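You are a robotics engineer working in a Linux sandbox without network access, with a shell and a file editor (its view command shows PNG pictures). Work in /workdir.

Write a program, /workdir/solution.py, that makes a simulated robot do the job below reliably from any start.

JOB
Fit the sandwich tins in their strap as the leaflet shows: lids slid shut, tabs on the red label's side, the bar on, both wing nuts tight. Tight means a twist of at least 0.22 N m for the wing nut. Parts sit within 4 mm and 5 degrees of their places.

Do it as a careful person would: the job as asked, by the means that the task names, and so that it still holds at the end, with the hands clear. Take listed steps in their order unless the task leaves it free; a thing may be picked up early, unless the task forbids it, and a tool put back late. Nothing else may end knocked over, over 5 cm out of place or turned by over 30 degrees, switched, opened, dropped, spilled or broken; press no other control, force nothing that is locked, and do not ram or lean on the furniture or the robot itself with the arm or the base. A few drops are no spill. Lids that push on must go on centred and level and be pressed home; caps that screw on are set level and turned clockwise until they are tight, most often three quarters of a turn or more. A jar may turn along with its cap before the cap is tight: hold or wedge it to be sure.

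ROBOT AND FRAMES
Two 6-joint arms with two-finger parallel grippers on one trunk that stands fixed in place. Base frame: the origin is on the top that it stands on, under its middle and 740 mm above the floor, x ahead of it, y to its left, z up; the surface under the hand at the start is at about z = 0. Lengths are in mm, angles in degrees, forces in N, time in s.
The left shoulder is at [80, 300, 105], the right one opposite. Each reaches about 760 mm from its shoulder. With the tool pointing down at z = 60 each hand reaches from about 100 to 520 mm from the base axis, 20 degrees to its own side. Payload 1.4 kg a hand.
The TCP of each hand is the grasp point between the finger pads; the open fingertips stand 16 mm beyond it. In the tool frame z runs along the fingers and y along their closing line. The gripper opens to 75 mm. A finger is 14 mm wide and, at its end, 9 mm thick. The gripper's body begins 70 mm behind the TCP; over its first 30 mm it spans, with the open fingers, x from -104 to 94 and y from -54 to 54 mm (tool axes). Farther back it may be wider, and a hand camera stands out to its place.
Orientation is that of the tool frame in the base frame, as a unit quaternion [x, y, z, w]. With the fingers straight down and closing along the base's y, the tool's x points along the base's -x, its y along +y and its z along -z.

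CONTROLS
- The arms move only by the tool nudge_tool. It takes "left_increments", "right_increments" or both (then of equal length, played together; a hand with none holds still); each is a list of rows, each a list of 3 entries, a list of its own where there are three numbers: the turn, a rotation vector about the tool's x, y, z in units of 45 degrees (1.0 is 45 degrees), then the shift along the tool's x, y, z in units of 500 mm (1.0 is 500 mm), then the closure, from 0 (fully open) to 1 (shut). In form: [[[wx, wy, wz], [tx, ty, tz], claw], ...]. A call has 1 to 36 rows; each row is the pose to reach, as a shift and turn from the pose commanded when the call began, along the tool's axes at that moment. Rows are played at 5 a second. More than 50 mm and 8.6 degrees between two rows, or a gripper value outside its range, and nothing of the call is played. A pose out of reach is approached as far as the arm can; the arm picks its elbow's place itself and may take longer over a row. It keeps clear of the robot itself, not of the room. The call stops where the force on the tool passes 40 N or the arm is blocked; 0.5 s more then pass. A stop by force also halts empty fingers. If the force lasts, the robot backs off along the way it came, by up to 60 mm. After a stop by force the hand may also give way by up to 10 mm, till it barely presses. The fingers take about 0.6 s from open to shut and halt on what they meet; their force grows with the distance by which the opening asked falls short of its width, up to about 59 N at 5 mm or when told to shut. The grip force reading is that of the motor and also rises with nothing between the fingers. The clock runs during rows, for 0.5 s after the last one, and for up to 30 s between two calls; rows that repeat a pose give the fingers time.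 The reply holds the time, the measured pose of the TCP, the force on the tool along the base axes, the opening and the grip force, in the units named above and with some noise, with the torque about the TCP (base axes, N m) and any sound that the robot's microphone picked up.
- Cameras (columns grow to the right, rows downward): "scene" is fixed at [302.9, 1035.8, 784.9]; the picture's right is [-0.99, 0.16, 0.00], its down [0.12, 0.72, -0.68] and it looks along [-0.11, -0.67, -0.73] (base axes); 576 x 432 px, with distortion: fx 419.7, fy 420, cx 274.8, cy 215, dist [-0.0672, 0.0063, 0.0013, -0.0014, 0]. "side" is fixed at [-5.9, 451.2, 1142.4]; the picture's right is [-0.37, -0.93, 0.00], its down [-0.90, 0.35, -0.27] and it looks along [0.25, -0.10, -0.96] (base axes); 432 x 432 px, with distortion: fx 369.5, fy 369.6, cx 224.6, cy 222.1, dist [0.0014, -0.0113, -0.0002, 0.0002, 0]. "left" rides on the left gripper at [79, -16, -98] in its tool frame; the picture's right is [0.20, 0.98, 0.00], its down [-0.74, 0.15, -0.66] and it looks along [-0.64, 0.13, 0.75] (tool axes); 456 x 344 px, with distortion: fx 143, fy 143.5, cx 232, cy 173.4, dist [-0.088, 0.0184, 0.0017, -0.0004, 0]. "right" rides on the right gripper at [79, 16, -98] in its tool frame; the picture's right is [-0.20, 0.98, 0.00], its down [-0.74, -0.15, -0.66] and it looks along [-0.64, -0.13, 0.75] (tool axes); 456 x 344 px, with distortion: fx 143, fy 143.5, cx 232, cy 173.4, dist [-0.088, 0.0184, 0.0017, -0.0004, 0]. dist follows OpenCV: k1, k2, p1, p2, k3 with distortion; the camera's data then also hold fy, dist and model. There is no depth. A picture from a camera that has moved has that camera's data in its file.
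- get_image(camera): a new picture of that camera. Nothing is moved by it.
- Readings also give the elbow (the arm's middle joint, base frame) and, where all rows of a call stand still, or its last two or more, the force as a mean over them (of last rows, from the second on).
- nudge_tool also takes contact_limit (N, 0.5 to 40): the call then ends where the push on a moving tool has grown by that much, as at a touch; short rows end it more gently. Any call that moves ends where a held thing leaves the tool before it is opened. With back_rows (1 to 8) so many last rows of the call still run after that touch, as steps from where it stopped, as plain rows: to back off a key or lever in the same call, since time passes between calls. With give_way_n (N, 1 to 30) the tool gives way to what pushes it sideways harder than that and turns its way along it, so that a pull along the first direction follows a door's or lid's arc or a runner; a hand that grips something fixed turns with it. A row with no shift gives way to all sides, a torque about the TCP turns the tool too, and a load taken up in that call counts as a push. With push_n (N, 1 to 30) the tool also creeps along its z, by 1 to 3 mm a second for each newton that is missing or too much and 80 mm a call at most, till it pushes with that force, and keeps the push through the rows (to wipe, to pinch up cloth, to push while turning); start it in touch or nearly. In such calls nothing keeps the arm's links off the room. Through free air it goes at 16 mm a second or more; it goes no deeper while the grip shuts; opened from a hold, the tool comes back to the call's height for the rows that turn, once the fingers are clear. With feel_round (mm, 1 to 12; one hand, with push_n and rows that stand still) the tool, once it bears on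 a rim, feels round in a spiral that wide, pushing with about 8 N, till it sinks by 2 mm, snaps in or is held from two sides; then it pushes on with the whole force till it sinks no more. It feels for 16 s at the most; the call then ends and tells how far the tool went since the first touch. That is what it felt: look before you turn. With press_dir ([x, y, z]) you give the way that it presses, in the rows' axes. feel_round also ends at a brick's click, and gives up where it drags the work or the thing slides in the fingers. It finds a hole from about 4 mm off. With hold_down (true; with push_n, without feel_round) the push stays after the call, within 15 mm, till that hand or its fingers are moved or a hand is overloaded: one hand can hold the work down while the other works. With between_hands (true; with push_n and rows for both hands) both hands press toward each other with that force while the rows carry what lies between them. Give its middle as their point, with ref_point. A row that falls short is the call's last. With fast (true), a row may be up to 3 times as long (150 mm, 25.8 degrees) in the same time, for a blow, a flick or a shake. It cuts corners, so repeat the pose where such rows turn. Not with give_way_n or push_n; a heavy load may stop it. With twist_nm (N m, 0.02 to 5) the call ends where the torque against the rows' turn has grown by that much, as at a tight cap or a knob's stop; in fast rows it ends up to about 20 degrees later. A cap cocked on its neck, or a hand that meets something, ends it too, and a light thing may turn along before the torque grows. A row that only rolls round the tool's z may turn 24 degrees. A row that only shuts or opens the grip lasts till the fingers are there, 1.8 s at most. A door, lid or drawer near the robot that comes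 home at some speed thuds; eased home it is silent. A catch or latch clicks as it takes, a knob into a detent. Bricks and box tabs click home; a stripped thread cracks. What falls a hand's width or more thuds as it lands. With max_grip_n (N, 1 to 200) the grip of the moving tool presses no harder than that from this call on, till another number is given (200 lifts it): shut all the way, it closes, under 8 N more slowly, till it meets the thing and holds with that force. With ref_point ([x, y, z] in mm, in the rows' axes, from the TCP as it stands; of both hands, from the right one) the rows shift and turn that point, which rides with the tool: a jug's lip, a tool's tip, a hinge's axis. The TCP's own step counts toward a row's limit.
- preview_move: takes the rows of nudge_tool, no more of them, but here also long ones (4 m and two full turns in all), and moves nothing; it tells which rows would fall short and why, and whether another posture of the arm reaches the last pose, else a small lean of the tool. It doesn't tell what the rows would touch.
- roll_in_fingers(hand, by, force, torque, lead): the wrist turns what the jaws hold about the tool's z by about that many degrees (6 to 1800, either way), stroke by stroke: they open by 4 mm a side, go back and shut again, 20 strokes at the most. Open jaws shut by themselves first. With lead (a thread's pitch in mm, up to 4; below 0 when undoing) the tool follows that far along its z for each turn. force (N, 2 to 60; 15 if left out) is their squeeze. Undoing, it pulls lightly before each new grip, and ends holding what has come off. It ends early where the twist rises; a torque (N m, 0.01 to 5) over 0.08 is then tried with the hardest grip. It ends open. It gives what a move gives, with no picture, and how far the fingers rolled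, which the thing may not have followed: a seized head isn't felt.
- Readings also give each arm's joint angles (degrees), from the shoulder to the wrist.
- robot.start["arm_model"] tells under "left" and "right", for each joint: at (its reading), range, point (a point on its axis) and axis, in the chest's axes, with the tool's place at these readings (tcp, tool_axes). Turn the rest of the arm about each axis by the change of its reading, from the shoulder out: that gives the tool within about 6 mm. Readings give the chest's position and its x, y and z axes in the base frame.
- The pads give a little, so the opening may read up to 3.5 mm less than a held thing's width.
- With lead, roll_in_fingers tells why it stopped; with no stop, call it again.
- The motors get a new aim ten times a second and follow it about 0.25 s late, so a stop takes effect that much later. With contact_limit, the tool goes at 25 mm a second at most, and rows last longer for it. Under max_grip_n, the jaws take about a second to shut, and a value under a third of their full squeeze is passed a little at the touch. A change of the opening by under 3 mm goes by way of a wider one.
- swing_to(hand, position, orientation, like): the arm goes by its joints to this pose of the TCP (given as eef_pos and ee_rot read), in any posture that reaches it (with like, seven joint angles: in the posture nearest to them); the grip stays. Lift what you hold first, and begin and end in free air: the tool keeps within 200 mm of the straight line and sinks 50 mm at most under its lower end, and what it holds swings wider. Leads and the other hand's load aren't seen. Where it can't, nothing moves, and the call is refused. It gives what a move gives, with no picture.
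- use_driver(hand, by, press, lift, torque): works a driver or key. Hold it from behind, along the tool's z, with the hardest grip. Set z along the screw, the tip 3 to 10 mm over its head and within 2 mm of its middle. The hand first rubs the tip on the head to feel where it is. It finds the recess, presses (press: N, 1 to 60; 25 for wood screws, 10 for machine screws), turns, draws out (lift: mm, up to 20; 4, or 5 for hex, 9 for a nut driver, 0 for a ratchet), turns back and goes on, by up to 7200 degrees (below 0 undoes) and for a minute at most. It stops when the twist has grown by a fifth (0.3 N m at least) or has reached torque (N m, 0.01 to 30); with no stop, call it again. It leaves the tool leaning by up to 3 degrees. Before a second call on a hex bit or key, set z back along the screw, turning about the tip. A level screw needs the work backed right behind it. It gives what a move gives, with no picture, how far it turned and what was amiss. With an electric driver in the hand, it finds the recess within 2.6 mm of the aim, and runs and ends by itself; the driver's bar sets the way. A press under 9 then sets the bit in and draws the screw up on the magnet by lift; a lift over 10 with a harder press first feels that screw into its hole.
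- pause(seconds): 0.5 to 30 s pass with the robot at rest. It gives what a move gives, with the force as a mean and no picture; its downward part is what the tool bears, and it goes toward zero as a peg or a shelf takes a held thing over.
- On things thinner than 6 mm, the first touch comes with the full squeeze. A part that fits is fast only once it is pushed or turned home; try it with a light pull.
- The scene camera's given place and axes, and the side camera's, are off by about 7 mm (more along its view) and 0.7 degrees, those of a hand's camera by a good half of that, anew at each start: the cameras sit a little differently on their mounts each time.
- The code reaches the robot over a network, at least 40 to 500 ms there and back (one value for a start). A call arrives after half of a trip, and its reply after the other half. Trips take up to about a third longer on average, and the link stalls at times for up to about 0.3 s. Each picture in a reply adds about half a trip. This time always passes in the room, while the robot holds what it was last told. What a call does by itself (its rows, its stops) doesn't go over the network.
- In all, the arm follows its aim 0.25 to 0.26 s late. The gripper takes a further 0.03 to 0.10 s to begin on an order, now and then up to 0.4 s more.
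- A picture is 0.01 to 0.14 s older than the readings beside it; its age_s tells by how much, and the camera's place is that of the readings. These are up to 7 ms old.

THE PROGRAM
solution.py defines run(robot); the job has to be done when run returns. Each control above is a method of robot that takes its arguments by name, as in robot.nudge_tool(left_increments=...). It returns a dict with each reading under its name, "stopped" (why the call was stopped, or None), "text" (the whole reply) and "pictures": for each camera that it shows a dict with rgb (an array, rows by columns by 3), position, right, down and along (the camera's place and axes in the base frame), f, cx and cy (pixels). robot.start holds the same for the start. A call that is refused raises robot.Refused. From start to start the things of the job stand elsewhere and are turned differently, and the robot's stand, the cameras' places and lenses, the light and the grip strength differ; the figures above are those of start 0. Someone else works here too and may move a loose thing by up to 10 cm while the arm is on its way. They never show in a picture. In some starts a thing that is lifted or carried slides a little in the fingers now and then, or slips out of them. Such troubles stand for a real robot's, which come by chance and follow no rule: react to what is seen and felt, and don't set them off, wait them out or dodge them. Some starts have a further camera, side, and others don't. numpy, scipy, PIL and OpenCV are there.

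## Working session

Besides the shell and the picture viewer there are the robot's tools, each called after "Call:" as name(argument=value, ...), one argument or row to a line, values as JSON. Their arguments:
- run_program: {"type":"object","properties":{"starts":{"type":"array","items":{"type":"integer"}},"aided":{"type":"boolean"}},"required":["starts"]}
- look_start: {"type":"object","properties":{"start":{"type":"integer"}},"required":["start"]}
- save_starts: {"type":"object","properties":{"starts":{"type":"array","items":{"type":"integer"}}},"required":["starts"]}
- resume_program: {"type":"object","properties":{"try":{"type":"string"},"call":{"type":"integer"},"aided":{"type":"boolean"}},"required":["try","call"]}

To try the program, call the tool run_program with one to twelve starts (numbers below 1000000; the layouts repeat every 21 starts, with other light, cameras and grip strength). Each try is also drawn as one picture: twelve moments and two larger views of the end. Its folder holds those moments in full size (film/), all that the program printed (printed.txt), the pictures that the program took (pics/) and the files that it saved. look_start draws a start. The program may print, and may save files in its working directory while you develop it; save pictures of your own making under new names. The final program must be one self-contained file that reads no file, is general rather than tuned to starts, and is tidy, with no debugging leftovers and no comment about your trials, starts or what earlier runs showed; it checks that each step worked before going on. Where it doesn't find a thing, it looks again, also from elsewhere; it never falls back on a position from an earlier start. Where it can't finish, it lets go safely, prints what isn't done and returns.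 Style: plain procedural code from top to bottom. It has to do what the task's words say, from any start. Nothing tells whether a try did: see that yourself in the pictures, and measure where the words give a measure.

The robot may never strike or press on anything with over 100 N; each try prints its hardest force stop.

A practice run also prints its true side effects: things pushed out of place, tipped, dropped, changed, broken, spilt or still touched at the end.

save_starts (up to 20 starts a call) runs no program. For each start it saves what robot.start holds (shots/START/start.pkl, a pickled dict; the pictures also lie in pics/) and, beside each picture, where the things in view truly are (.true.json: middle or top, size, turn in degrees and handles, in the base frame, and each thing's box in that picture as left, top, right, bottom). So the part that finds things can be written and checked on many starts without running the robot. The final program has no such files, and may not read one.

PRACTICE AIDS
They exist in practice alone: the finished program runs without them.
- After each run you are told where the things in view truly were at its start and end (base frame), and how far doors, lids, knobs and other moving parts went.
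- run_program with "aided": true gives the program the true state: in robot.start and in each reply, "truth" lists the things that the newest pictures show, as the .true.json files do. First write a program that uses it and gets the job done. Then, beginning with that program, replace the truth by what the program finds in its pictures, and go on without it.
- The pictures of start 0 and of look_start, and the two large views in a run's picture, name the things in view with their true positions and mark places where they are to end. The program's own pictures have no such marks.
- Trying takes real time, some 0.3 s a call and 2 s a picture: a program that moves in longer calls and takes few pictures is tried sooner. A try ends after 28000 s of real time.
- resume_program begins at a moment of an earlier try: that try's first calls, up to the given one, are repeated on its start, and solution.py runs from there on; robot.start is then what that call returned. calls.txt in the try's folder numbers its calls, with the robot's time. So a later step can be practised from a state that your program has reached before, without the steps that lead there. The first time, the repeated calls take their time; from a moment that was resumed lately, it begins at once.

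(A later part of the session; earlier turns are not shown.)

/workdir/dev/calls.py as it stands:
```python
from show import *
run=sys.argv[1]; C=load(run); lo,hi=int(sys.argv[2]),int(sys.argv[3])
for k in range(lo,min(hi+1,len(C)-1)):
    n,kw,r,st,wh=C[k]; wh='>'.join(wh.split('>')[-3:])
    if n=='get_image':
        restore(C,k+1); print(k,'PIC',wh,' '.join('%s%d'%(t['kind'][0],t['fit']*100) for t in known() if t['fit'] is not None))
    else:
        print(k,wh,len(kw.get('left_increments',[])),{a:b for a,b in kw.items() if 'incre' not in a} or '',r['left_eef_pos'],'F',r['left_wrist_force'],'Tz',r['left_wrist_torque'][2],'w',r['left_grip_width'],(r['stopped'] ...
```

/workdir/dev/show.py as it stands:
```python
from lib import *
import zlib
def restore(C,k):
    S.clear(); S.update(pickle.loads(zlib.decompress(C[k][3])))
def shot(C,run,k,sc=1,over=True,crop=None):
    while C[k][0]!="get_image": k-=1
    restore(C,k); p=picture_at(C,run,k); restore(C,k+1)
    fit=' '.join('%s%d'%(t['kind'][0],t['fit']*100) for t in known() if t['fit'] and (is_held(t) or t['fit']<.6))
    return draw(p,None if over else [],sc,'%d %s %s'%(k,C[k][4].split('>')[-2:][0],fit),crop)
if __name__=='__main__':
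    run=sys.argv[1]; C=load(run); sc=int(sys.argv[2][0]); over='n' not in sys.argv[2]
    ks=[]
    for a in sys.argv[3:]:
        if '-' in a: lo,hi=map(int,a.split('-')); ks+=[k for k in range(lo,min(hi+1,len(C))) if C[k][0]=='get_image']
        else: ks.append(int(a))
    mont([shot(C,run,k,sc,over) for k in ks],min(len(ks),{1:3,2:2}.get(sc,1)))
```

Call:
run_program(
  starts=[115,117,119,121,122,123,124,125],
)

```text
start 115: the program ran to its end; ended at 1295 s after 704 calls; force stops 0; side effects: none; picture: runs/022_start115/film.png
truly, at the start (base frame, mm): tin strap middle [299.0, 281.0, 39.0], turned -91.0 degrees; sandwich tin middle [217.0, 545.0, 24.0], turned -90.0 degrees; sliding lid middle [179.0, -2.0, 13.0], turned -90.0 degrees; sandwich tin middle [265.0, 656.0, 24.0], turned -100.0 degrees; sliding lid middle [180.0, -123.0, 13.0], turned -84.0 degrees; sandwich tin middle [348.0, 523.0, 24.0], turned -94.0 degrees; sliding lid middle [411.0, 0.0, 13.0], turned -84.0 degrees; sandwich tin middle [476.0, 631.0, 24.0], turned -92.0 degrees; sliding lid middle [385.0, -137.0, 13.0], turned -85.0 degrees; locking bar middle [420.0, 260.0, 18.0], turned -87.0 degrees; wing nut middle [158.0, 386.0, 11.0], turned -117.0 degrees; wing nut middle [173.0, 186.0, 11.0], turned -79.0 degrees; bar rest middle [420.0, 260.0, 7.0], turned -87.0 degrees; tin strap leaflet middle [583.0, 359.0, 133.0], turned -87.0 degrees
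truly, at the end (base frame, mm): tin strap middle [299.0, 292.0, 39.0], turned -91.0 degrees; sandwich tin middle [297.0, 170.0, 27.0], turned -91.0 degrees; sliding lid middle [296.0, 170.0, 58.0], turned -91.0 degrees; sandwich tin middle [300.0, 332.0, 27.0], turned 89.0 degrees; sliding lid middle [298.0, 252.0, 58.0], turned -91.0 degrees; sandwich tin middle [298.0, 252.0, 27.0], turned -91.0 degrees; sliding lid middle [299.0, 332.0, 58.0], turned -91.0 degrees; sandwich tin middle [302.0, 415.0, 27.0], turned -91.0 degrees; sliding lid middle [301.0, 414.0, 58.0], turned -91.0 degrees; locking bar middle [299.0, 293.0, 57.0], turned -91.0 degrees; wing nut middle [295.0, 112.0, 72.0], turned -163.0 degrees; wing nut middle [303.0, 472.0, 72.0], turned -91.0 degrees; bar rest middle [420.0, 260.0, 7.0], turned -87.0 degrees; tin strap leaflet middle [583.0, 359.0, 133.0], turned -87.0 degrees

start 117: the program ran to its end; ended at 1342 s after 622 calls; force stops 0; side effects: none; picture: runs/022_start117/film.png
truly, at the start (base frame, mm): tin strap middle [326.0, 253.0, 39.0], turned -91.0 degrees; sandwich tin middle [204.0, 546.0, 24.0], turned -96.0 degrees; sliding lid middle [215.0, -2.0, 13.0], turned -94.0 degrees; sandwich tin middle [163.0, 656.0, 24.0], turned -77.0 degrees; sliding lid middle [220.0, -103.0, 13.0], turned -80.0 degrees; sandwich tin middle [391.0, 551.0, 24.0], turned -93.0 degrees; sliding lid middle [379.0, 4.0, 13.0], turned -84.0 degrees; sandwich tin middle [490.0, 631.0, 24.0], turned -96.0 degrees; sliding lid middle [506.0, -99.0, 13.0], turned -87.0 degrees; locking bar middle [425.0, 266.0, 18.0], turned -88.0 degrees; wing nut middle [120.0, 416.0, 11.0], turned -97.0 degrees; wing nut middle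 [136.0, 97.0, 11.0], turned -104.0 degrees; bar rest middle [425.0, 266.0, 7.0], turned -88.0 degrees; tin strap leaflet middle [601.0, 286.0, 133.0], turned -98.0 degrees
truly, at the end (base frame, mm): tin strap middle [324.0, 253.0, 39.0], turned -91.0 degrees; sandwich tin middle [324.0, 131.0, 27.0], turned -91.0 degrees; sliding lid middle [323.0, 131.0, 58.0], turned -91.0 degrees; sandwich tin middle [325.0, 212.0, 27.0], turned -91.0 degrees; sliding lid middle [324.0, 212.0, 58.0], turned -91.0 degrees; sandwich tin middle [326.0, 293.0, 27.0], turned -91.0 degrees; sliding lid middle [325.0, 293.0, 58.0], turned -91.0 degrees; sandwich tin middle [327.0, 375.0, 27.0], turned -91.0 degrees; sliding lid middle [326.0, 375.0, 58.0], turned -91.0 degrees; locking bar middle [325.0, 254.0, 57.0], turned -91.0 degrees; wing nut middle [322.0, 73.0, 72.0], turned -158.0 degrees; wing nut middle [327.0, 433.0, 72.0], turned -135.0 degrees; bar rest middle [425.0, 266.0, 7.0], turned -88.0 degrees; tin strap leaflet middle [601.0, 286.0, 133.0], turned -98.0 degrees

start 119: the program ran to its end; ended at 1376 s after 710 calls; force stops 0; side effects: none; picture: runs/022_start119/film.png
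truly, at the start (base frame, mm): tin strap middle [311.0, 257.0, 39.0], turned -94.0 degrees; sandwich tin middle [202.0, 524.0, 24.0], turned -89.0 degrees; sliding lid middle [229.0, 9.0, 13.0], turned -97.0 degrees; sandwich tin middle [206.0, 663.0, 24.0], turned -116.0 degrees; sliding lid middle [261.0, -144.0, 13.0], turned -95.0 degrees; sandwich tin middle [376.0, 526.0, 24.0], turned -92.0 degrees; sliding lid middle [368.0, 0.0, 13.0], turned -87.0 degrees; sandwich tin middle [432.0, 668.0, 24.0], turned -62.0 degrees; sliding lid middle [450.0, -132.0, 13.0], turned -64.0 degrees; locking bar middle [428.0, 283.0, 18.0], turned -87.0 degrees; wing nut middle [176.0, 392.0, 11.0], turned -83.0 degrees; wing nut middle [134.0, 205.0, 11.0], turned -44.0 degrees; bar rest middle [428.0, 283.0, 7.0], turned -87.0 degrees; tin strap leaflet middle [594.0, 311.0, 133.0], turned -86.0 degrees
truly, at the end (base frame, mm): tin strap middle [310.0, 257.0, 39.0], turned -94.0 degrees; sandwich tin middle [302.0, 135.0, 27.0], turned -94.0 degrees; sliding lid middle [302.0, 136.0, 58.0], turned -94.0 degrees; sandwich tin middle [314.0, 297.0, 27.0], turned 86.0 degrees; sliding lid middle [313.0, 296.0, 58.0], turned -94.0 degrees; sandwich tin middle [308.0, 217.0, 27.0], turned -94.0 degrees; sliding lid middle [307.0, 218.0, 58.0], turned -94.0 degrees; sandwich tin middle [320.0, 380.0, 27.0], turned -94.0 degrees; sliding lid middle [319.0, 379.0, 58.0], turned -94.0 degrees; locking bar middle [310.0, 257.0, 57.0], turned -94.0 degrees; wing nut middle [323.0, 437.0, 72.0], turned -92.0 degrees; wing nut middle [297.0, 78.0, 72.0], turned 15.0 degrees; bar rest middle [428.0, 283.0, 7.0], turned -87.0 degrees; tin strap leaflet middle [594.0, 311.0,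 133.0], turned -86.0 degrees

start 121: the program ran to its end; ended at 1143 s after 622 calls; force stops 0; side effects: none; picture: runs/022_start121/film.png
truly, at the start (base frame, mm): tin strap middle [315.0, 262.0, 39.0], turned -86.0 degrees; sandwich tin middle [196.0, 535.0, 24.0], turned -97.0 degrees; sliding lid middle [223.0, 0.0, 13.0], turned -78.0 degrees; sandwich tin middle [214.0, 647.0, 24.0], turned -121.0 degrees; sliding lid middle [163.0, -107.0, 13.0], turned -105.0 degrees; sandwich tin middle [423.0, 514.0, 24.0], turned -85.0 degrees; sliding lid middle [379.0, 3.0, 13.0], turned -75.0 degrees; sandwich tin middle [526.0, 617.0, 24.0], turned -51.0 degrees; sliding lid middle [360.0, -138.0, 13.0], turned -112.0 degrees; locking bar middle [440.0, 275.0, 18.0], turned -99.0 degrees; wing nut middle [181.0, 437.0, 11.0], turned -87.0 degrees; wing nut middle [140.0, 103.0, 11.0], turned -37.0 degrees; bar rest middle [440.0, 275.0, 7.0], turned -99.0 degrees; tin strap leaflet middle [618.0, 310.0, 133.0], turned -92.0 degrees
truly, at the end (base frame, mm): tin strap middle [315.0, 262.0, 39.0], turned -86.0 degrees; sandwich tin middle [324.0, 140.0, 27.0], turned 94.0 degrees; sliding lid middle [323.0, 141.0, 58.0], turned -86.0 degrees; sandwich tin middle [319.0, 220.0, 27.0], turned 94.0 degrees; sliding lid middle [318.0, 220.0, 58.0], turned -86.0 degrees; sandwich tin middle [313.0, 303.0, 27.0], turned -86.0 degrees; sliding lid middle [312.0, 302.0, 58.0], turned -86.0 degrees; sandwich tin middle [308.0, 384.0, 27.0], turned -86.0 degrees; sliding lid middle [307.0, 383.0, 58.0], turned -86.0 degrees; locking bar middle [315.0, 263.0, 57.0], turned -86.0 degrees; wing nut middle [327.0, 82.0, 72.0], turned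 -164.0 degrees; wing nut middle [304.0, 441.0, 72.0], turned 93.0 degrees; bar rest middle [440.0, 275.0, 7.0], turned -99.0 degrees; tin strap leaflet middle [618.0, 310.0, 133.0], turned -92.0 degrees

start 122: the program ran to its end; ended at 1151 s after 628 calls; force stops 0; side effects: none; picture: runs/022_start122/film.png
truly, at the start (base frame, mm): tin strap middle [307.0, 272.0, 39.0], turned -94.0 degrees; sandwich tin middle [245.0, 546.0, 24.0], turned -98.0 degrees; sliding lid middle [214.0, 4.0, 13.0], turned -101.0 degrees; sandwich tin middle [268.0, 656.0, 24.0], turned -106.0 degrees; sliding lid middle [237.0, -129.0, 13.0], turned -79.0 degrees; sandwich tin middle [369.0, 529.0, 24.0], turned -90.0 degrees; sliding lid middle [458.0, -6.0, 13.0], turned -84.0 degrees; sandwich tin middle [536.0, 624.0, 24.0], turned -113.0 degrees; sliding lid middle [484.0, -104.0, 13.0], turned -92.0 degrees; locking bar middle [422.0, 250.0, 18.0], turned -89.0 degrees; wing nut middle [160.0, 492.0, 11.0], turned -104.0 degrees; wing nut middle [87.0, 137.0, 11.0], turned -58.0 degrees; bar rest middle [422.0, 250.0, 7.0], turned -89.0 degrees; tin strap leaflet middle [581.0, 292.0, 133.0], turned -88.0 degrees
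truly, at the end (base frame, mm): tin strap middle [306.0, 272.0, 39.0], turned -94.0 degrees; sandwich tin middle [297.0, 151.0, 27.0], turned -94.0 degrees; sliding lid middle [296.0, 151.0, 58.0], turned -94.0 degrees; sandwich tin middle [309.0, 312.0, 27.0], turned 86.0 degrees; sliding lid middle [303.0, 231.0, 58.0], turned -94.0 degrees; sandwich tin middle [303.0, 231.0, 27.0], turned -94.0 degrees; sliding lid middle [308.0, 312.0, 58.0], turned -95.0 degrees; sandwich tin middle [316.0, 396.0, 27.0], turned -94.0 degrees; sliding lid middle [315.0, 396.0, 58.0], turned -94.0 degrees; locking bar middle [306.0, 273.0, 57.0], turned -94.0 degrees; wing nut middle [320.0, 452.0, 72.0], turned -88.0 degrees; wing nut middle [292.0, 93.0, 72.0], turned 24.0 degrees; bar rest middle [422.0, 250.0, 7.0], turned -89.0 degrees; tin strap leaflet middle [581.0, 292.0, 133.0], turned -88.0 degrees

start 123: the program ran to its end; ended at 1363 s after 706 calls; force stops 0; side effects: none; picture: runs/022_start123/film.png
truly, at the start (base frame, mm): tin strap middle [328.0, 287.0, 39.0], turned -93.0 degrees; sandwich tin middle [198.0, 541.0, 24.0], turned -76.0 degrees; sliding lid middle [259.0, 8.0, 13.0], turned -96.0 degrees; sandwich tin middle [260.0, 654.0, 24.0], turned -98.0 degrees; sliding lid middle [211.0, -125.0, 13.0], turned -50.0 degrees; sandwich tin middle [390.0, 548.0, 24.0], turned -103.0 degrees; sliding lid middle [471.0, -7.0, 13.0], turned -85.0 degrees; sandwich tin middle [522.0, 578.0, 24.0], turned -51.0 degrees; sliding lid middle [456.0, -104.0, 13.0], turned -78.0 degrees; locking bar middle [439.0, 255.0, 18.0], turned -90.0 degrees; wing nut middle [185.0, 404.0, 11.0], turned -99.0 degrees; wing nut middle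 [106.0, 182.0, 11.0], turned -98.0 degrees; bar rest middle [439.0, 255.0, 7.0], turned -90.0 degrees; tin strap leaflet middle [602.0, 271.0, 133.0], turned -86.0 degrees
truly, at the end (base frame, mm): tin strap middle [328.0, 287.0, 39.0], turned -94.0 degrees; sandwich tin middle [321.0, 164.0, 27.0], turned -94.0 degrees; sliding lid middle [320.0, 165.0, 58.0], turned -94.0 degrees; sandwich tin middle [326.0, 246.0, 27.0], turned 86.0 degrees; sliding lid middle [325.0, 246.0, 58.0], turned -94.0 degrees; sandwich tin middle [331.0, 327.0, 27.0], turned -94.0 degrees; sliding lid middle [330.0, 326.0, 58.0], turned -94.0 degrees; sandwich tin middle [336.0, 409.0, 27.0], turned -93.0 degrees; sliding lid middle [335.0, 408.0, 58.0], turned -93.0 degrees; locking bar middle [329.0, 287.0, 57.0], turned -94.0 degrees; wing nut middle [339.0, 466.0, 72.0], turned -91.0 degrees; wing nut middle [317.0, 107.0, 72.0], turned 25.0 degrees; bar rest middle [439.0, 255.0, 7.0], turned -90.0 degrees; tin strap leaflet middle [602.0, 271.0, 133.0], turned -86.0 degrees

start 124: the program ran to its end; ended at 1229 s after 813 calls; force stops 0; side effects: none; picture: runs/022_start124/film.png
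truly, at the start (base frame, mm): tin strap middle [293.0, 263.0, 39.0], turned -91.0 degrees; sandwich tin middle [212.0, 542.0, 24.0], turned -88.0 degrees; sliding lid middle [233.0, 1.0, 13.0], turned -102.0 degrees; sandwich tin middle [218.0, 675.0, 24.0], turned -116.0 degrees; sliding lid middle [212.0, -135.0, 13.0], turned -88.0 degrees; sandwich tin middle [344.0, 534.0, 24.0], turned -69.0 degrees; sliding lid middle [475.0, 8.0, 13.0], turned -92.0 degrees; sandwich tin middle [384.0, 649.0, 24.0], turned -59.0 degrees; sliding lid middle [494.0, -105.0, 13.0], turned -93.0 degrees; locking bar middle [404.0, 270.0, 18.0], turned -93.0 degrees; wing nut middle [173.0, 453.0, 11.0], turned -120.0 degrees; wing nut middle [146.0, 209.0, 11.0], turned -65.0 degrees; bar rest middle [404.0, 270.0, 7.0], turned -93.0 degrees; tin strap leaflet middle [581.0, 297.0, 133.0], turned -92.0 degrees
truly, at the end (base frame, mm): tin strap middle [291.0, 265.0, 39.0], turned -91.0 degrees; sandwich tin middle [288.0, 141.0, 27.0], turned -91.0 degrees; sliding lid middle [288.0, 141.0, 58.0], turned -91.0 degrees; sandwich tin middle [292.0, 305.0, 27.0], turned 88.0 degrees; sliding lid middle [290.0, 223.0, 58.0], turned -91.0 degrees; sandwich tin middle [290.0, 223.0, 27.0], turned -91.0 degrees; sliding lid middle [292.0, 306.0, 58.0], turned -92.0 degrees; sandwich tin middle [294.0, 387.0, 27.0], turned -91.0 degrees; sliding lid middle [293.0, 386.0, 58.0], turned -91.0 degrees; locking bar middle [291.0, 266.0, 57.0], turned -92.0 degrees; wing nut middle [295.0, 445.0, 72.0], turned -86.0 degrees; wing nut middle [286.0, 85.0, 72.0], turned -163.0 degrees; bar rest middle [404.0, 270.0, 7.0], turned -93.0 degrees; tin strap leaflet middle [581.0, 297.0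, 133.0], turned -92.0 degrees

start 125: the program ran to its end; ended at 1234 s after 682 calls; force stops 0; side effects: none; picture: runs/022_start125/film.png
truly, at the start (base frame, mm): tin strap middle [291.0, 279.0, 39.0], turned -91.0 degrees; sandwich tin middle [260.0, 537.0, 24.0], turned -76.0 degrees; sliding lid middle [213.0, 5.0, 13.0], turned -90.0 degrees; sandwich tin middle [242.0, 658.0, 24.0], turned -88.0 degrees; sliding lid middle [222.0, -122.0, 13.0], turned -120.0 degrees; sandwich tin middle [426.0, 542.0, 24.0], turned -90.0 degrees; sliding lid middle [390.0, 21.0, 13.0], turned -109.0 degrees; sandwich tin middle [389.0, 661.0, 24.0], turned -60.0 degrees; sliding lid middle [416.0, -120.0, 13.0], turned -78.0 degrees; locking bar middle [403.0, 275.0, 18.0], turned -97.0 degrees; wing nut middle [182.0, 353.0, 11.0], turned -133.0 degrees; wing nut middle [126.0, 101.0, 11.0], turned -66.0 degrees; bar rest middle [403.0, 275.0, 7.0], turned -97.0 degrees; tin strap leaflet middle [611.0, 356.0, 133.0], turned -85.0 degrees
truly, at the end (base frame, mm): tin strap middle [290.0, 279.0, 39.0], turned -91.0 degrees; sandwich tin middle [290.0, 157.0, 27.0], turned -90.0 degrees; sliding lid middle [289.0, 158.0, 58.0], turned -90.0 degrees; sandwich tin middle [291.0, 238.0, 27.0], turned -91.0 degrees; sliding lid middle [289.0, 319.0, 58.0], turned -91.0 degrees; sandwich tin middle [291.0, 319.0, 27.0], turned -91.0 degrees; sliding lid middle [290.0, 239.0, 58.0], turned -91.0 degrees; sandwich tin middle [292.0, 402.0, 27.0], turned -91.0 degrees; sliding lid middle [290.0, 402.0, 58.0], turned -91.0 degrees; locking bar middle [290.0, 278.0, 57.0], turned -90.0 degrees; wing nut middle [288.0, 99.0, 72.0], turned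 -162.0 degrees; wing nut middle [292.0, 459.0, 72.0], turned -85.0 degrees; bar rest middle [403.0, 275.0, 7.0], turned -97.0 degrees; tin strap leaflet middle [611.0, 356.0, 133.0], turned -85.0 degrees
```

View /workdir/runs/022_start115/film.png

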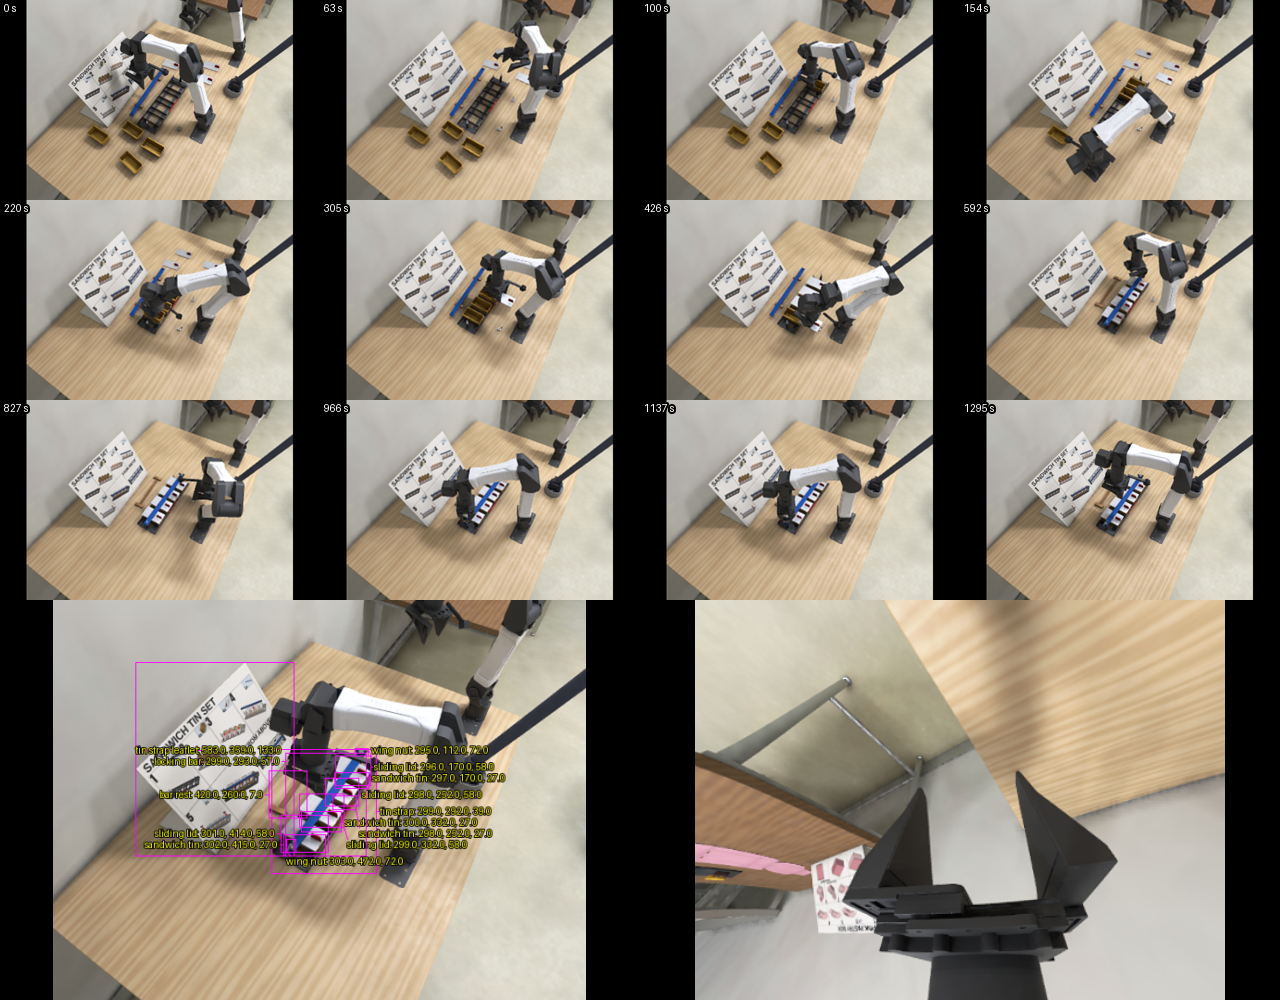

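```bash
cd /workdir/runs; for r in 022_*; do echo "== $r"; grep -E "AGAIN|LOST|REFIND|FALLEN|NO PLAN|UNFIT|BAD|ROUTE|heard|left the tool|passed its|would meet|out of reach|STUDS|NO LOW PATH [0-9]{3}|replan" $r/log.txt | grep -v preview | sed 's/np.float64//g; s/array//' | cut -c1-150; done
```

```text
== 022_start115
#449   ! grasp>ease left hand out of reach, approached as far as the arm can: row 2 (row 2: the arm would meet the robot's body; short by 5.0 mm and 1
#451   ! grasp>ease left hand out of reach, approached as far as the arm can: row 2 (row 2: the arm would meet the robot's body; short by 4.0 mm and 1
#453   ! grasp>ease left hand out of reach, approached as far as the arm can: row 2 (row 2: the arm would meet the robot's body; short by 5.0 mm and 1
#455   ! grasp>ease left hand out of reach, approached as far as the arm can: row 2 (row 2: the arm would meet the robot's body; short by 4.0 mm and 1
#650 REFIND strap None
#654 BAD WIDTH nut 26.2 35
== 022_start117
#96   ! bring>carry_low stopped in row 16 (left hand): the held thing left the tool; the commanded pose is now the measured one
#98 LOST tin 0.1
#101 REFIND tin (([35.8, 20.9,  0. ,  0. ,  0. , -0.1]), (0.82))
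#101 AGAIN tin
#143 NO LOW PATH 303.46
#489   ! bring>carry_low stopped in row 13 (left hand): the held thing left the tool; the commanded pose is now the measured one
#491 LOST nut 0.1
#494 REFIND nut (([-36.7, -77.2,   0. ,   0. ,   0. ,  -5.7]), (0.82))
#494 AGAIN nut
#614   ! withdraw>travel left hand out of reach, approached as far as the arm can: row 8 (row 8: joint 4 at its end (1 is at the shoulder); short by 1
== 022_start119
#226 AGAIN lid
#343 replan nut 9.3 151.82
#370 ROUTE -13.0 [(12.468372625580328), (7.11049439385397)]
== 022_start121
#145 REFIND lid (([-90.1,  27.1,   0. ,   0. ,   0. ,  -3.5]), (0.86))
#145 replan lid 94.28 3.53
#459   ! leave_on_stud>set_opening left hand out of reach, approached as far as the arm can: row 1 (row 1: the arm can't take that pose from this post
== 022_start122
#272 ROUTE -2.67 [(31.25643914161863), (5.338849222264141)]
#337 replan nut 3.06 16.3
#338 ROUTE -0.01 [(15.499057303459741), (15.130505043385336)]
== 022_start123
#98 AGAIN tin
#347   ! grasp>move left hand out of reach, approached as far as the arm can: row 1 (row 1: the arm would meet the robot's body; short by 8.0 mm and 1
#348   ! grasp>ease left hand out of reach, approached as far as the arm can: row 1 (row 1: the arm would meet the robot's body; short by 4.0 mm and 0
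#350   ! grasp>ease left hand out of reach, approached as far as the arm can: row 1 (row 1: the arm would meet the robot's body; short by 3.0 mm and 0
#352   ! grasp>ease left hand out of reach, approached as far as the arm can: row 2 (row 2: the arm would meet the robot's body; short by 4.0 mm and 0
#354   ! grasp>ease left hand out of reach, approached as far as the arm can: row 3 (row 3: the arm would meet the robot's body; short by 6.0 mm and 0
#356   ! grasp>ease left hand out of reach, approached as far as the arm can: row 2 (row 2: the arm would meet the robot's body; short by 6.0 mm and 0
#358   ! grasp>ease left hand out of reach, approached as far as the arm can: row 2 (row 2: the arm would meet the robot's body; short by 4.0 mm and 0
#360   ! grasp>move left hand out of reach, approached as far as the arm can: row 1 (row 1: the arm would meet the robot's body; short by 8.0 mm and 0
#628   ! leave_on_stud>set_opening left hand out of reach, approached as far as the arm can: row 1 (row 1: the arm can't take that pose from this post
== 022_start124
#292   ! bring>carry_low stopped in row 16 (left hand): the held thing left the tool; the commanded pose is now the measured one
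#294 LOST lid 0.0
#297 REFIND lid (([28.3, -5.7,  0. ,  0. ,  0. , -0.2]), (0.86))
#297 AGAIN lid
#489   ! leave_on_stud>set_opening left hand out of reach, approached as far as the arm can: row 1 (row 1: the arm can't take that pose from this post
== 022_start125
#50 AGAIN tin
#368 replan nut 0.89 12.2
#489 ROUTE -0.02 [(11.970616766264317), (11.611149782340595)]
```

```bash
cd /workdir/runs; L(){ awk -v a=$2 -v b=$3 '{n=substr($1,2)+0} n>=a&&n<=b' 022_start$1/log.txt | grep -v "preview every\|^#[0-9]*   ! [a-z_>]*$" | sed 's/np.float64//g; s/array//' | cut -c1-170; echo; }; L 115 440 470; L 115 590 704
```

```text
#440 tight [  -0.  -180.    60.4   -0.     0.1  -73.8] 0.67
#440 plan nut 160 [(0, 35, 0, False)]
#449   ! grasp>ease left hand out of reach, approached as far as the arm can: row 2 (row 2: the arm would meet the robot's body; short by 5.0 mm and 1.0 degrees)
#451   ! grasp>ease left hand out of reach, approached as far as the arm can: row 2 (row 2: the arm would meet the robot's body; short by 4.0 mm and 1.0 degrees)
#453   ! grasp>ease left hand out of reach, approached as far as the arm can: row 2 (row 2: the arm would meet the robot's body; short by 5.0 mm and 1.0 degrees)
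#455   ! grasp>ease left hand out of reach, approached as far as the arm can: row 2 (row 2: the arm would meet the robot's body; short by 4.0 mm and 1.0 degrees)
#456 grip nut [ 0.6 -0.8 -4.1  0.2 -0.  -1.4] 0.49 [0.1, 0.1, -0.2]
#458 plan nut 159 [(0, 35, 0, False)]
#466   ! grasp>ease stopped in row
#468   ! grasp>ease stopped in row
#470   ! grasp>ease stopped in row

#590   twist -26.45 0.2 33.8
#591   twist -27.59 0.18 33.8
#592   twist -28.63 0.16 33.7
#593   twist -29.33 0.2 33.7
#594   twist -30.58 0.22 33.7
#595   twist -31.74 0.2 33.7
#596   twist -32.88 0.2 33.7
#597   twist -33.8 0.24 33.7
#598   twist -34.83 0.29 33.7
#599   twist -35.99 0.3 33.7
#600   twist -37.01 0.26 33.7
#601   twist -37.81 0.3 33.7
#602   twist -39.08 0.26 33.6
#603   twist -40.68 0.23 33.6
#604   twist -42.19 0.2 33.6
#605   twist -43.44 0.16 33.6
#606   twist -45.28 0.2 33.6
#607   twist -46.77 0.14 33.4
#608   twist -48.5 0.08 33.4
#609   twist -50.36 0.05 33.3
#610   twist -51.74 0.03 33.2
#611   twist -53.47 -0.02 33.0
#612   twist -56.13 -0.12 26.9
#613   twist -57.42 -0.14 26.7
#614   twist -59.29 -0.2 26.1
#615   twist -61.03 -0.24 25.5
#616   twist -62.81 -0.32 25.2
#617   twist -64.1 -0.14 13.4
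#618   twist -63.86 -0.06 13.4
#619   twist -64.34 -0.04 13.4
#620   twist -65.28 0.0 13.3
#621   twist -66.48 -0.02 13.3
#622   twist -67.53 0.0 13.3
#623   twist -68.74 -0.02 13.3
#624   twist -69.83 -0.04 13.3
#625   twist -71.01 0.02 13.3
#626   twist -71.75 -0.04 13.3
#627   twist -72.8 -0.0 13.3
#628   twist -73.92 0.02 13.3
#629   twist -75.27 0.02 13.3
#630   twist -76.36 0.02 13.3
#631   twist -77.34 0.02 13.3
#632   twist -78.67 0.0 13.3
#633   twist -79.75 0.02 13.3
#634   twist -81.0 0.0 13.3
#635   twist -82.48 0.03 13.3
#636   twist -83.36 0.06 13.3
#637   twist -84.74 0.02 13.3
#638   twist -86.02 0.02 13.3
#639   twist -87.41 0.0 13.3
#640   twist -88.28 0.02 13.3
#641   twist -89.56 0.02 13.3
#642   twist -90.58 0.1 13.3
#643   twist -91.67 0.05 13.3
#644   twist -92.94 0.06 13.3
#645   twist -94.12 0.03 13.3
#646   twist -95.3 0.06 13.3
#647   twist -96.59 0.1 13.3
#650 REFIND strap None
#650 regrip 35 142.71 [  0.1 180.   59.7  -0.    0.1  -2.2] 0.48
#652 regrip 35 -15.23 [  0.1 180.   60.    0.    0.   20.9] 0.59
#654 BAD WIDTH nut 26.2 35
#657 regrip 35 -15.83 [  0.1 179.9  60.    0.    0.   20.6] 0.65
#660   ! fit_nut>tighten_nut stopped in row 3 (left hand): the torque grew by the amount asked; the commanded pose is now the measured one
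#660 stroke True -24.69 -0.11 [-0.5, 1.3, -0.5] 33.8
#661   twist -24.93 -0.08 33.8
#662   twist -25.16 0.02 33.8
#663   twist -25.39 0.11 33.8
#664   twist -25.85 0.15 33.8
#665   twist -26.53 0.18 33.8
#666   twist -27.34 0.18 33.8
#667   twist -28.27 0.16 33.8
#668   twist -29.41 0.2 33.8
#669   twist -30.57 0.23 33.8
#670   twist -31.37 0.26 33.8
#671   twist -32.28 0.26 33.8
#672   twist -33.43 0.28 33.8
#673   twist -34.69 0.24 33.8
#674   twist -35.73 0.22 33.8
#675   twist -36.98 0.26 33.7
#676   twist -38.02 0.24 33.7
#677   twist -39.05 0.28 33.7
#678   twist -39.97 0.3 33.7
#681 tight [  0.2 180.   60.9  -0.1   0.2  -1.2] 0.67
```

```bash
cd /workdir/runs; for r in 022_*; do echo "== $r"; grep -E "stroke True|twist|tight" $r/log.txt | grep -v '!' | awk '/twist/{printf "%s:%s ", $3,$4; next} /stroke/{printf "[stop at %s T %s] ",$4,$5; next} {print "  ->",$0}' | cut -c1-420; done
```

```text
== 022_start115
[stop at -22.68 T -0.05] -22.93:-0.02 -22.93:0.05 -23.44:0.12 -23.76:0.16 -25.03:0.15 -25.6:0.16 -26.68:0.15 -27.77:0.2 -28.59:0.22 -29.74:0.16 -30.66:0.24 -31.9:0.26 -32.73:0.24 -33.71:0.22 -34.86:0.24 -35.85:0.26 -37.15:0.3 -38.3:0.3   -> #440 tight [  -0.  -180.    60.4   -0.     0.1  -73.8] 0.67
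[stop at -22.29 T -0.07] -22.52:0.0 -22.65:0.02 -22.87:0.09 -23.45:0.15 -24.38:0.12 -25.3:0.15 -26.45:0.2 -27.59:0.18 -28.63:0.16 -29.33:0.2 -30.58:0.22 -31.74:0.2 -32.88:0.2 -33.8:0.24 -34.83:0.29 -35.99:0.3 -37.01:0.26 -37.81:0.3 -39.08:0.26 -40.68:0.23 -42.19:0.2 -43.44:0.16 -45.28:0.2 -46.77:0.14 -48.5:0.08 -50.36:0.05 -51.74:0.03 -53.47:-0.02 -56.13:-0.12 -57.42:-0.14 -59.29:-0.2 -61.03:-0.24 -62.81:-0.32 -64.1:
== 022_start117
[stop at -15.21 T -0.06] -15.26:-0.01 -15.6:0.06 -15.99:0.08 -16.88:0.12 -17.81:0.17 -19.01:0.09 -20.02:0.15 -21.08:0.17 -22.17:0.21 -23.32:0.21 -24.66:0.19 -25.66:0.22 -26.7:0.21 -27.95:0.24 -29.04:0.26 -29.89:0.23 -31.16:0.21 -32.23:0.32   -> #475 tight [   0.  -180.1   60.6    0.     0.   -67.5] 0.66
[stop at -58.72 T -0.11] -58.96:-0.04 -58.86:0.03 -59.59:0.13 -60.43:0.12 -60.9:0.14 -62.24:0.17 -63.18:0.19 -63.8:0.21 -64.57:0.21 -65.56:0.26 -67.01:0.23 -67.98:0.25 -69.12:0.23 -70.56:0.24 -71.68:0.26 -72.47:0.31   -> #612 tight [  0.2 180.   60.9  -0.    0.2 -46.7] 0.77
== 022_start119
[stop at -23.84 T -0.12] -24.14:0.03 -23.99:0.07 -24.41:0.12 -24.91:0.16 -25.8:0.16 -26.21:0.2 -27.55:0.2 -28.53:0.2 -29.74:0.24 -30.82:0.25 -31.81:0.23 -32.71:0.25 -33.6:0.28 -34.58:0.3 -35.8:0.29 -36.69:0.31   -> #492 tight [  -0.  -180.    60.3    0.    -0.   -72.6] 0.6
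[stop at -20.54 T -0.07] -20.88:0.01 -21.0:0.06 -21.11:0.15 -21.69:0.14 -22.61:0.2 -23.52:0.2 -24.09:0.24 -25.59:0.24 -26.28:0.24 -27.19:0.26 -28.22:0.3 -29.25:0.24 -30.4:0.34   -> #632 tight [  0.3 179.9  61.1   0.    0.3   2. ] 0.67
== 022_start121
[stop at -20.02 T -0.08] -20.27:-0.01 -20.43:0.08 -20.79:0.13 -21.61:0.18 -22.28:0.14 -23.2:0.22 -24.38:0.17 -25.46:0.17 -26.64:0.2 -27.62:0.17 -28.29:0.23 -29.12:0.27 -30.26:0.25 -31.44:0.26 -32.42:0.28 -33.47:0.28 -34.55:0.33   -> #461 tight [   0.  -180.1   60.6    0.1    0.1  -78.6] 0.61
[stop at -17.5 T -0.12] -17.61:0.03 -17.84:0.07 -17.95:0.08 -18.65:0.16 -19.46:0.15 -20.5:0.2 -21.18:0.22 -22.22:0.21 -23.37:0.2 -24.63:0.27 -25.66:0.26 -26.47:0.24 -27.5:0.24 -28.53:0.35   -> #578 tight [  0.2 180.   60.7   0.    0.   -2.9] 0.66
== 022_start122
[stop at -16.08 T -0.06] -16.22:0.02 -16.48:0.04 -16.74:0.1 -17.66:0.11 -18.43:0.15 -19.6:0.2 -20.69:0.16 -21.67:0.16 -22.44:0.22 -23.36:0.21 -24.44:0.24 -25.58:0.23 -26.82:0.31   -> #458 tight [   0.  -180.1   60.7    0.1    0.1  -63.3] 0.76
[stop at -17.54 T -0.05] -17.54:0.0 -17.78:0.05 -18.01:0.08 -18.82:0.11 -19.5:0.18 -20.54:0.17 -21.46:0.18 -22.5:0.2 -23.42:0.22 -24.45:0.25 -25.95:0.23 -26.75:0.28 -27.89:0.28 -29.04:0.27 -29.96:0.31   -> #577 tight [  0.1 180.   60.6  -0.1   0.1   6.7] 0.73
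== 022_start123
[stop at -20.53 T -0.15] -20.37:0.05 -20.48:0.07 -20.79:0.15 -21.4:0.19 -22.48:0.18 -23.66:0.19 -24.68:0.15 -25.6:0.2 -26.43:0.23 -27.51:0.21 -28.59:0.23 -29.58:0.25 -30.4:0.24 -31.58:0.24 -32.72:0.3   -> #504 tight [  -0.1 -180.2   60.7    0.1    0.1  -62.2] 0.71
[stop at -18.9 T -0.06] -19.14:-0.01 -19.37:0.1 -19.61:0.16 -20.53:0.11 -21.45:0.16 -22.61:0.2 -23.42:0.22 -24.34:0.17 -25.25:0.23 -26.18:0.21 -27.1:0.18 -28.36:0.26 -29.28:0.22 -30.19:0.26 -31.23:0.28 -32.14:0.29 -33.41:0.28 -34.67:0.26 -35.92:0.31   -> #630 tight [  0.2 180.   60.9  -0.1   0.2   2.1] 0.73
== 022_start124
[stop at -21.65 T -0.05] -21.8:0.02 -21.8:0.04 -22.06:0.12 -22.89:0.17 -23.81:0.19 -24.63:0.17 -25.78:0.2 -26.44:0.2 -27.68:0.24 -28.83:0.28 -29.82:0.26 -30.64:0.26 -31.7:0.3 -32.94:0.33   -> #491 tight [  -0.  -180.1   60.4    0.     0.1  -72.7] 0.63
[stop at -19.39 T -0.06] -19.51:0.02 -19.63:0.08 -20.09:0.13 -20.9:0.12 -21.47:0.16 -22.28:0.16 -23.44:0.26 -24.47:0.2 -25.39:0.18 -26.43:0.19 -27.69:0.25 -28.61:0.27 -29.86:0.23 -31.01:0.23 -31.82:0.28 -32.62:0.31   -> #609 tight [  0.2 180.   60.8  -0.    0.2   3.1] 0.57
== 022_start125
[stop at -16.17 T -0.03] -16.17:-0.02 -16.43:0.06 -16.68:0.1 -17.51:0.14 -18.18:0.15 -19.35:0.14 -20.18:0.18 -21.36:0.23 -22.28:0.19 -23.52:0.2 -24.6:0.22 -25.75:0.17 -26.99:0.28 -27.56:0.29 -28.8:0.26 -29.63:0.28 -30.68:0.32   -> #488 tight [  -0.  -180.    60.4   -0.     0.   -72.5] 0.58
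[stop at -18.6 T -0.07] -18.85:0.01 -19.2:0.02 -19.31:0.08 -19.9:0.16 -20.48:0.14 -21.3:0.2 -22.21:0.22 -23.49:0.24 -24.74:0.22 -25.67:0.22 -26.82:0.26 -27.75:0.26 -28.55:0.26 -29.59:0.28 -30.73:0.3 -32.11:0.26 -33.03:0.32   -> #613 tight [  0.1 179.9  60.6   0.1   0.1   4.6] 0.55
```

```bash
cd /workdir/runs; for r in 022_*; do echo -n "$r: "; grep "stroke False" $r/log.txt | awk '{printf "%s ",$5}'; echo; done; cd ../dev; python calls.py 022_start115 578 660 | awk 'NR<6||NR%3==0||NR>68' | sed 's/complete>//; s/fit_nut>//' | cut -c1-170; python show.py 022_start115 2 581 650 652 657
```

```text
022_start115: 0.08 0.06 0.02 0.04 0.06 0.02 0.07 0.06 0.06 0.05 0.05 0.05 0.04 0.05 0.06 0.06 0.04 0.05 0.02 0.06 0.07 0.09 0.07 0.02 
022_start117: 0.02 0.03 0.07 0.04 0.06 0.05 0.05 0.06 0.06 0.05 0.03 0.05 0.07 0.04 0.03 0.04 0.06 0.06 0.06 0.06 0.06 0.05 0.01 0.06 
022_start119: 0.03 0.05 0.03 0.05 0.08 0.05 0.04 0.02 0.06 0.06 0.04 0.05 0.02 0.01 0.05 0.02 0.08 0.04 0.06 0.07 0.06 0.04 0.04 0.07 
022_start121: 0.04 0.09 0.05 0.02 0.06 -0.01 0.01 0.06 0.03 0.04 0.04 0.05 0.04 0.05 0.07 0.07 0.07 0.02 0.02 0.04 0.06 0.04 0.03 0.01 
022_start122: 0.02 0.04 0.04 0.05 0.02 0.02 0.07 0.03 0.06 0.05 0.11 0.04 0.03 0.05 0.08 0.07 0.06 0.01 0.04 0.02 0.03 0.01 0.04 0.04 
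022_start123: 0.03 0.04 0.04 0.04 0.03 0.08 0.06 0.09 0.07 0.07 0.04 0.04 0.03 0.02 0.05 0.05 0.06 0.05 0.06 0.05 0.05 0.05 0.01 0.05 
022_start124: 0.06 0.05 0.02 0.05 0.06 0.04 0.02 0.1 0.04 0.07 0.06 0.05 0.05 0.03 0.03 0.05 0.04 0.07 0.05 0.07 0.06 0.05 0.01 0.07 
022_start125: 0.04 0.07 0.06 0.04 0.04 0.03 0.03 0.03 0.03 0.08 0.06 0.07 0.0 0.06 0.09 0.07 0.04 0.07 0.06 0.07 0.04 0.07 0.07 0.04 
578 tighten_nut>leave_on_stud>set_opening 4  [303.1, 458.4, 78.4] F [0.7, 0.6, 0.7] Tz -0.02 w 49.9 
579 tighten_nut>regrip_nut 31  [304.3, 463.3, 83.0] F [0.4, 0.8, 0.7] Tz -0.01 w 49.9 
580 PIC tighten_nut>regrip_nut>look s44 l83 l85 b75 n68
581 tighten_nut>regrip_nut>move 1  [305.7, 461.4, 83.6] F [1.2, 0.5, 0.7] Tz -0.02 w 49.9 
582 regrip_nut>close_on>set_opening 4 {'max_grip_n': 50} [306.9, 461.4, 84.2] F [-1.0, 0.0, 0.9] Tz 0.03 w 33.8 
583 tighten_nut 31 {'twist_nm': 0.2} [306.4, 458.7, 81.4] F [0.4, 0.7, 0.2] Tz -0.07 w 33.8 stopped in row 21 (left hand): the torque grew by the amount
586 tighten_nut 3  [305.4, 458.6, 81.2] F [3.4, -0.8, 6.0] Tz 0.14 w 33.8 
589 tighten_nut 3  [305.2, 459.2, 81.0] F [3.4, 0.6, 8.5] Tz 0.2 w 33.8 
592 tighten_nut 3  [304.8, 458.3, 80.6] F [1.6, -1.0, 6.4] Tz 0.21 w 33.7 
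595 tighten_nut 3  [304.1, 458.8, 80.0] F [1.8, -1.5, 10.1] Tz 0.26 w 33.7 
598 tighten_nut 3  [303.7, 458.9, 80.0] F [4.3, 0.3, 9.3] Tz 0.34 w 33.7 
601 tighten_nut 3  [303.4, 459.1, 80.0] F [1.1, -3.4, 1.4] Tz 0.35 w 33.7 
604 tighten_nut 3  [303.1, 458.9, 79.9] F [1.9, -1.4, 1.7] Tz 0.25 w 33.6 
607 tighten_nut 3  [302.7, 459.1, 79.5] F [1.8, 0.3, 3.4] Tz 0.19 w 33.4 
610 tighten_nut 3  [301.9, 459.5, 79.6] F [1.9, -0.4, 2.0] Tz 0.09 w 33.2 
613 tighten_nut 3  [302.1, 461.1, 79.1] F [-0.4, 0.6, -0.1] Tz -0.09 w 26.7 
616 tighten_nut 3  [303.3, 460.2, 79.1] F [0.6, 2.9, -0.2] Tz -0.26 w 25.2 
619 tighten_nut 3  [304.7, 457.6, 79.0] F [-0.8, -0.5, 1.1] Tz 0.01 w 13.4 
622 tighten_nut 3  [303.8, 457.8, 78.8] F [2.6, 0.0, 2.9] Tz 0.06 w 13.3 
625 tighten_nut 3  [303.5, 457.9, 78.8] F [3.2, -0.4, -0.1] Tz 0.07 w 13.3 
628 tighten_nut 3  [303.2, 458.5, 78.7] F [3.9, -3.3, 1.1] Tz 0.07 w 13.3 
631 tighten_nut 3  [303.2, 458.5, 78.6] F [3.4, -2.9, 1.5] Tz 0.08 w 13.3 
634 tighten_nut 3  [302.5, 458.7, 78.8] F [3.7, -4.0, 1.4] Tz 0.06 w 13.3 
637 tighten_nut 3  [302.6, 458.8, 78.7] F [2.5, -5.1, 0.0] Tz 0.08 w 13.3 
640 tighten_nut 3  [302.7, 459.1, 78.5] F [3.6, -4.8, 1.3] Tz 0.08 w 13.3 
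643 tighten_nut 3  [302.1, 459.2, 78.6] F [5.3, -3.6, 0.7] Tz 0.1 w 13.3 
646 tighten_nut 3  [302.2, 459.1, 78.3] F [1.8, -4.3, -1.9] Tz 0.12 w 13.3 
647 tighten_nut 3  [302.2, 459.2, 78.4] F [1.3, -4.5, -1.6] Tz 0.15 w 13.3 
648 tighten_nut>leave_on_stud>set_opening 4  [297.8, 469.1, 80.9] F [0.3, -0.7, -0.5] Tz 0.03 w 49.5 
649 tighten_nut>regrip_nut 31  [294.3, 442.2, 92.5] F [0.9, -6.4, 1.5] Tz -0.15 w 49.4 
650 PIC tighten_nut>regrip_nut>look s13 t18 l26 l29 l33 b83 n47
651 tighten_nut>regrip_nut 21  [320.8, 488.9, 76.6] F [4.6, 0.5, 0.7] Tz 0.11 w 49.6 
652 PIC tighten_nut>regrip_nut>look s66 l76 l74 l81 b81 n58
653 tighten_nut>regrip_nut>move 4  [293.7, 469.8, 82.6] F [-1.0, -0.3, -1.0] Tz -0.01 w 49.3 
654 regrip_nut>close_on>set_opening 4 {'max_grip_n': 50} [294.5, 467.2, 82.7] F [0.5, -1.0, 0.1] Tz -0.02 w 26.2 
655 regrip_nut>close_on>set_opening 4  [293.3, 468.7, 83.1] F [1.0, -0.2, 0.3] Tz 0.02 w 48.1 
656 tighten_nut>regrip_nut 1  [300.8, 470.3, 83.7] F [1.1, 1.4, -0.9] Tz -0.02 w 48.1 
657 PIC tighten_nut>regrip_nut>look s64 l79 l81 l82 b78 n65
658 tighten_nut>regrip_nut>move 1  [304.6, 469.3, 81.7] F [0.4, 0.6, 1.3] Tz 0.0 w 48.1 
659 regrip_nut>close_on>set_opening 4 {'max_grip_n': 50} [304.7, 469.2, 81.6] F [-0.6, 1.0, 0.6] Tz 0.03 w 33.8 
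660 tighten_nut 13 {'twist_nm': 0.2} [303.8, 470.1, 81.0] F [-0.5, 1.3, -0.5] Tz -0.11 w 33.8 stopped in row 3 (left hand): the torque grew by the amount 
```

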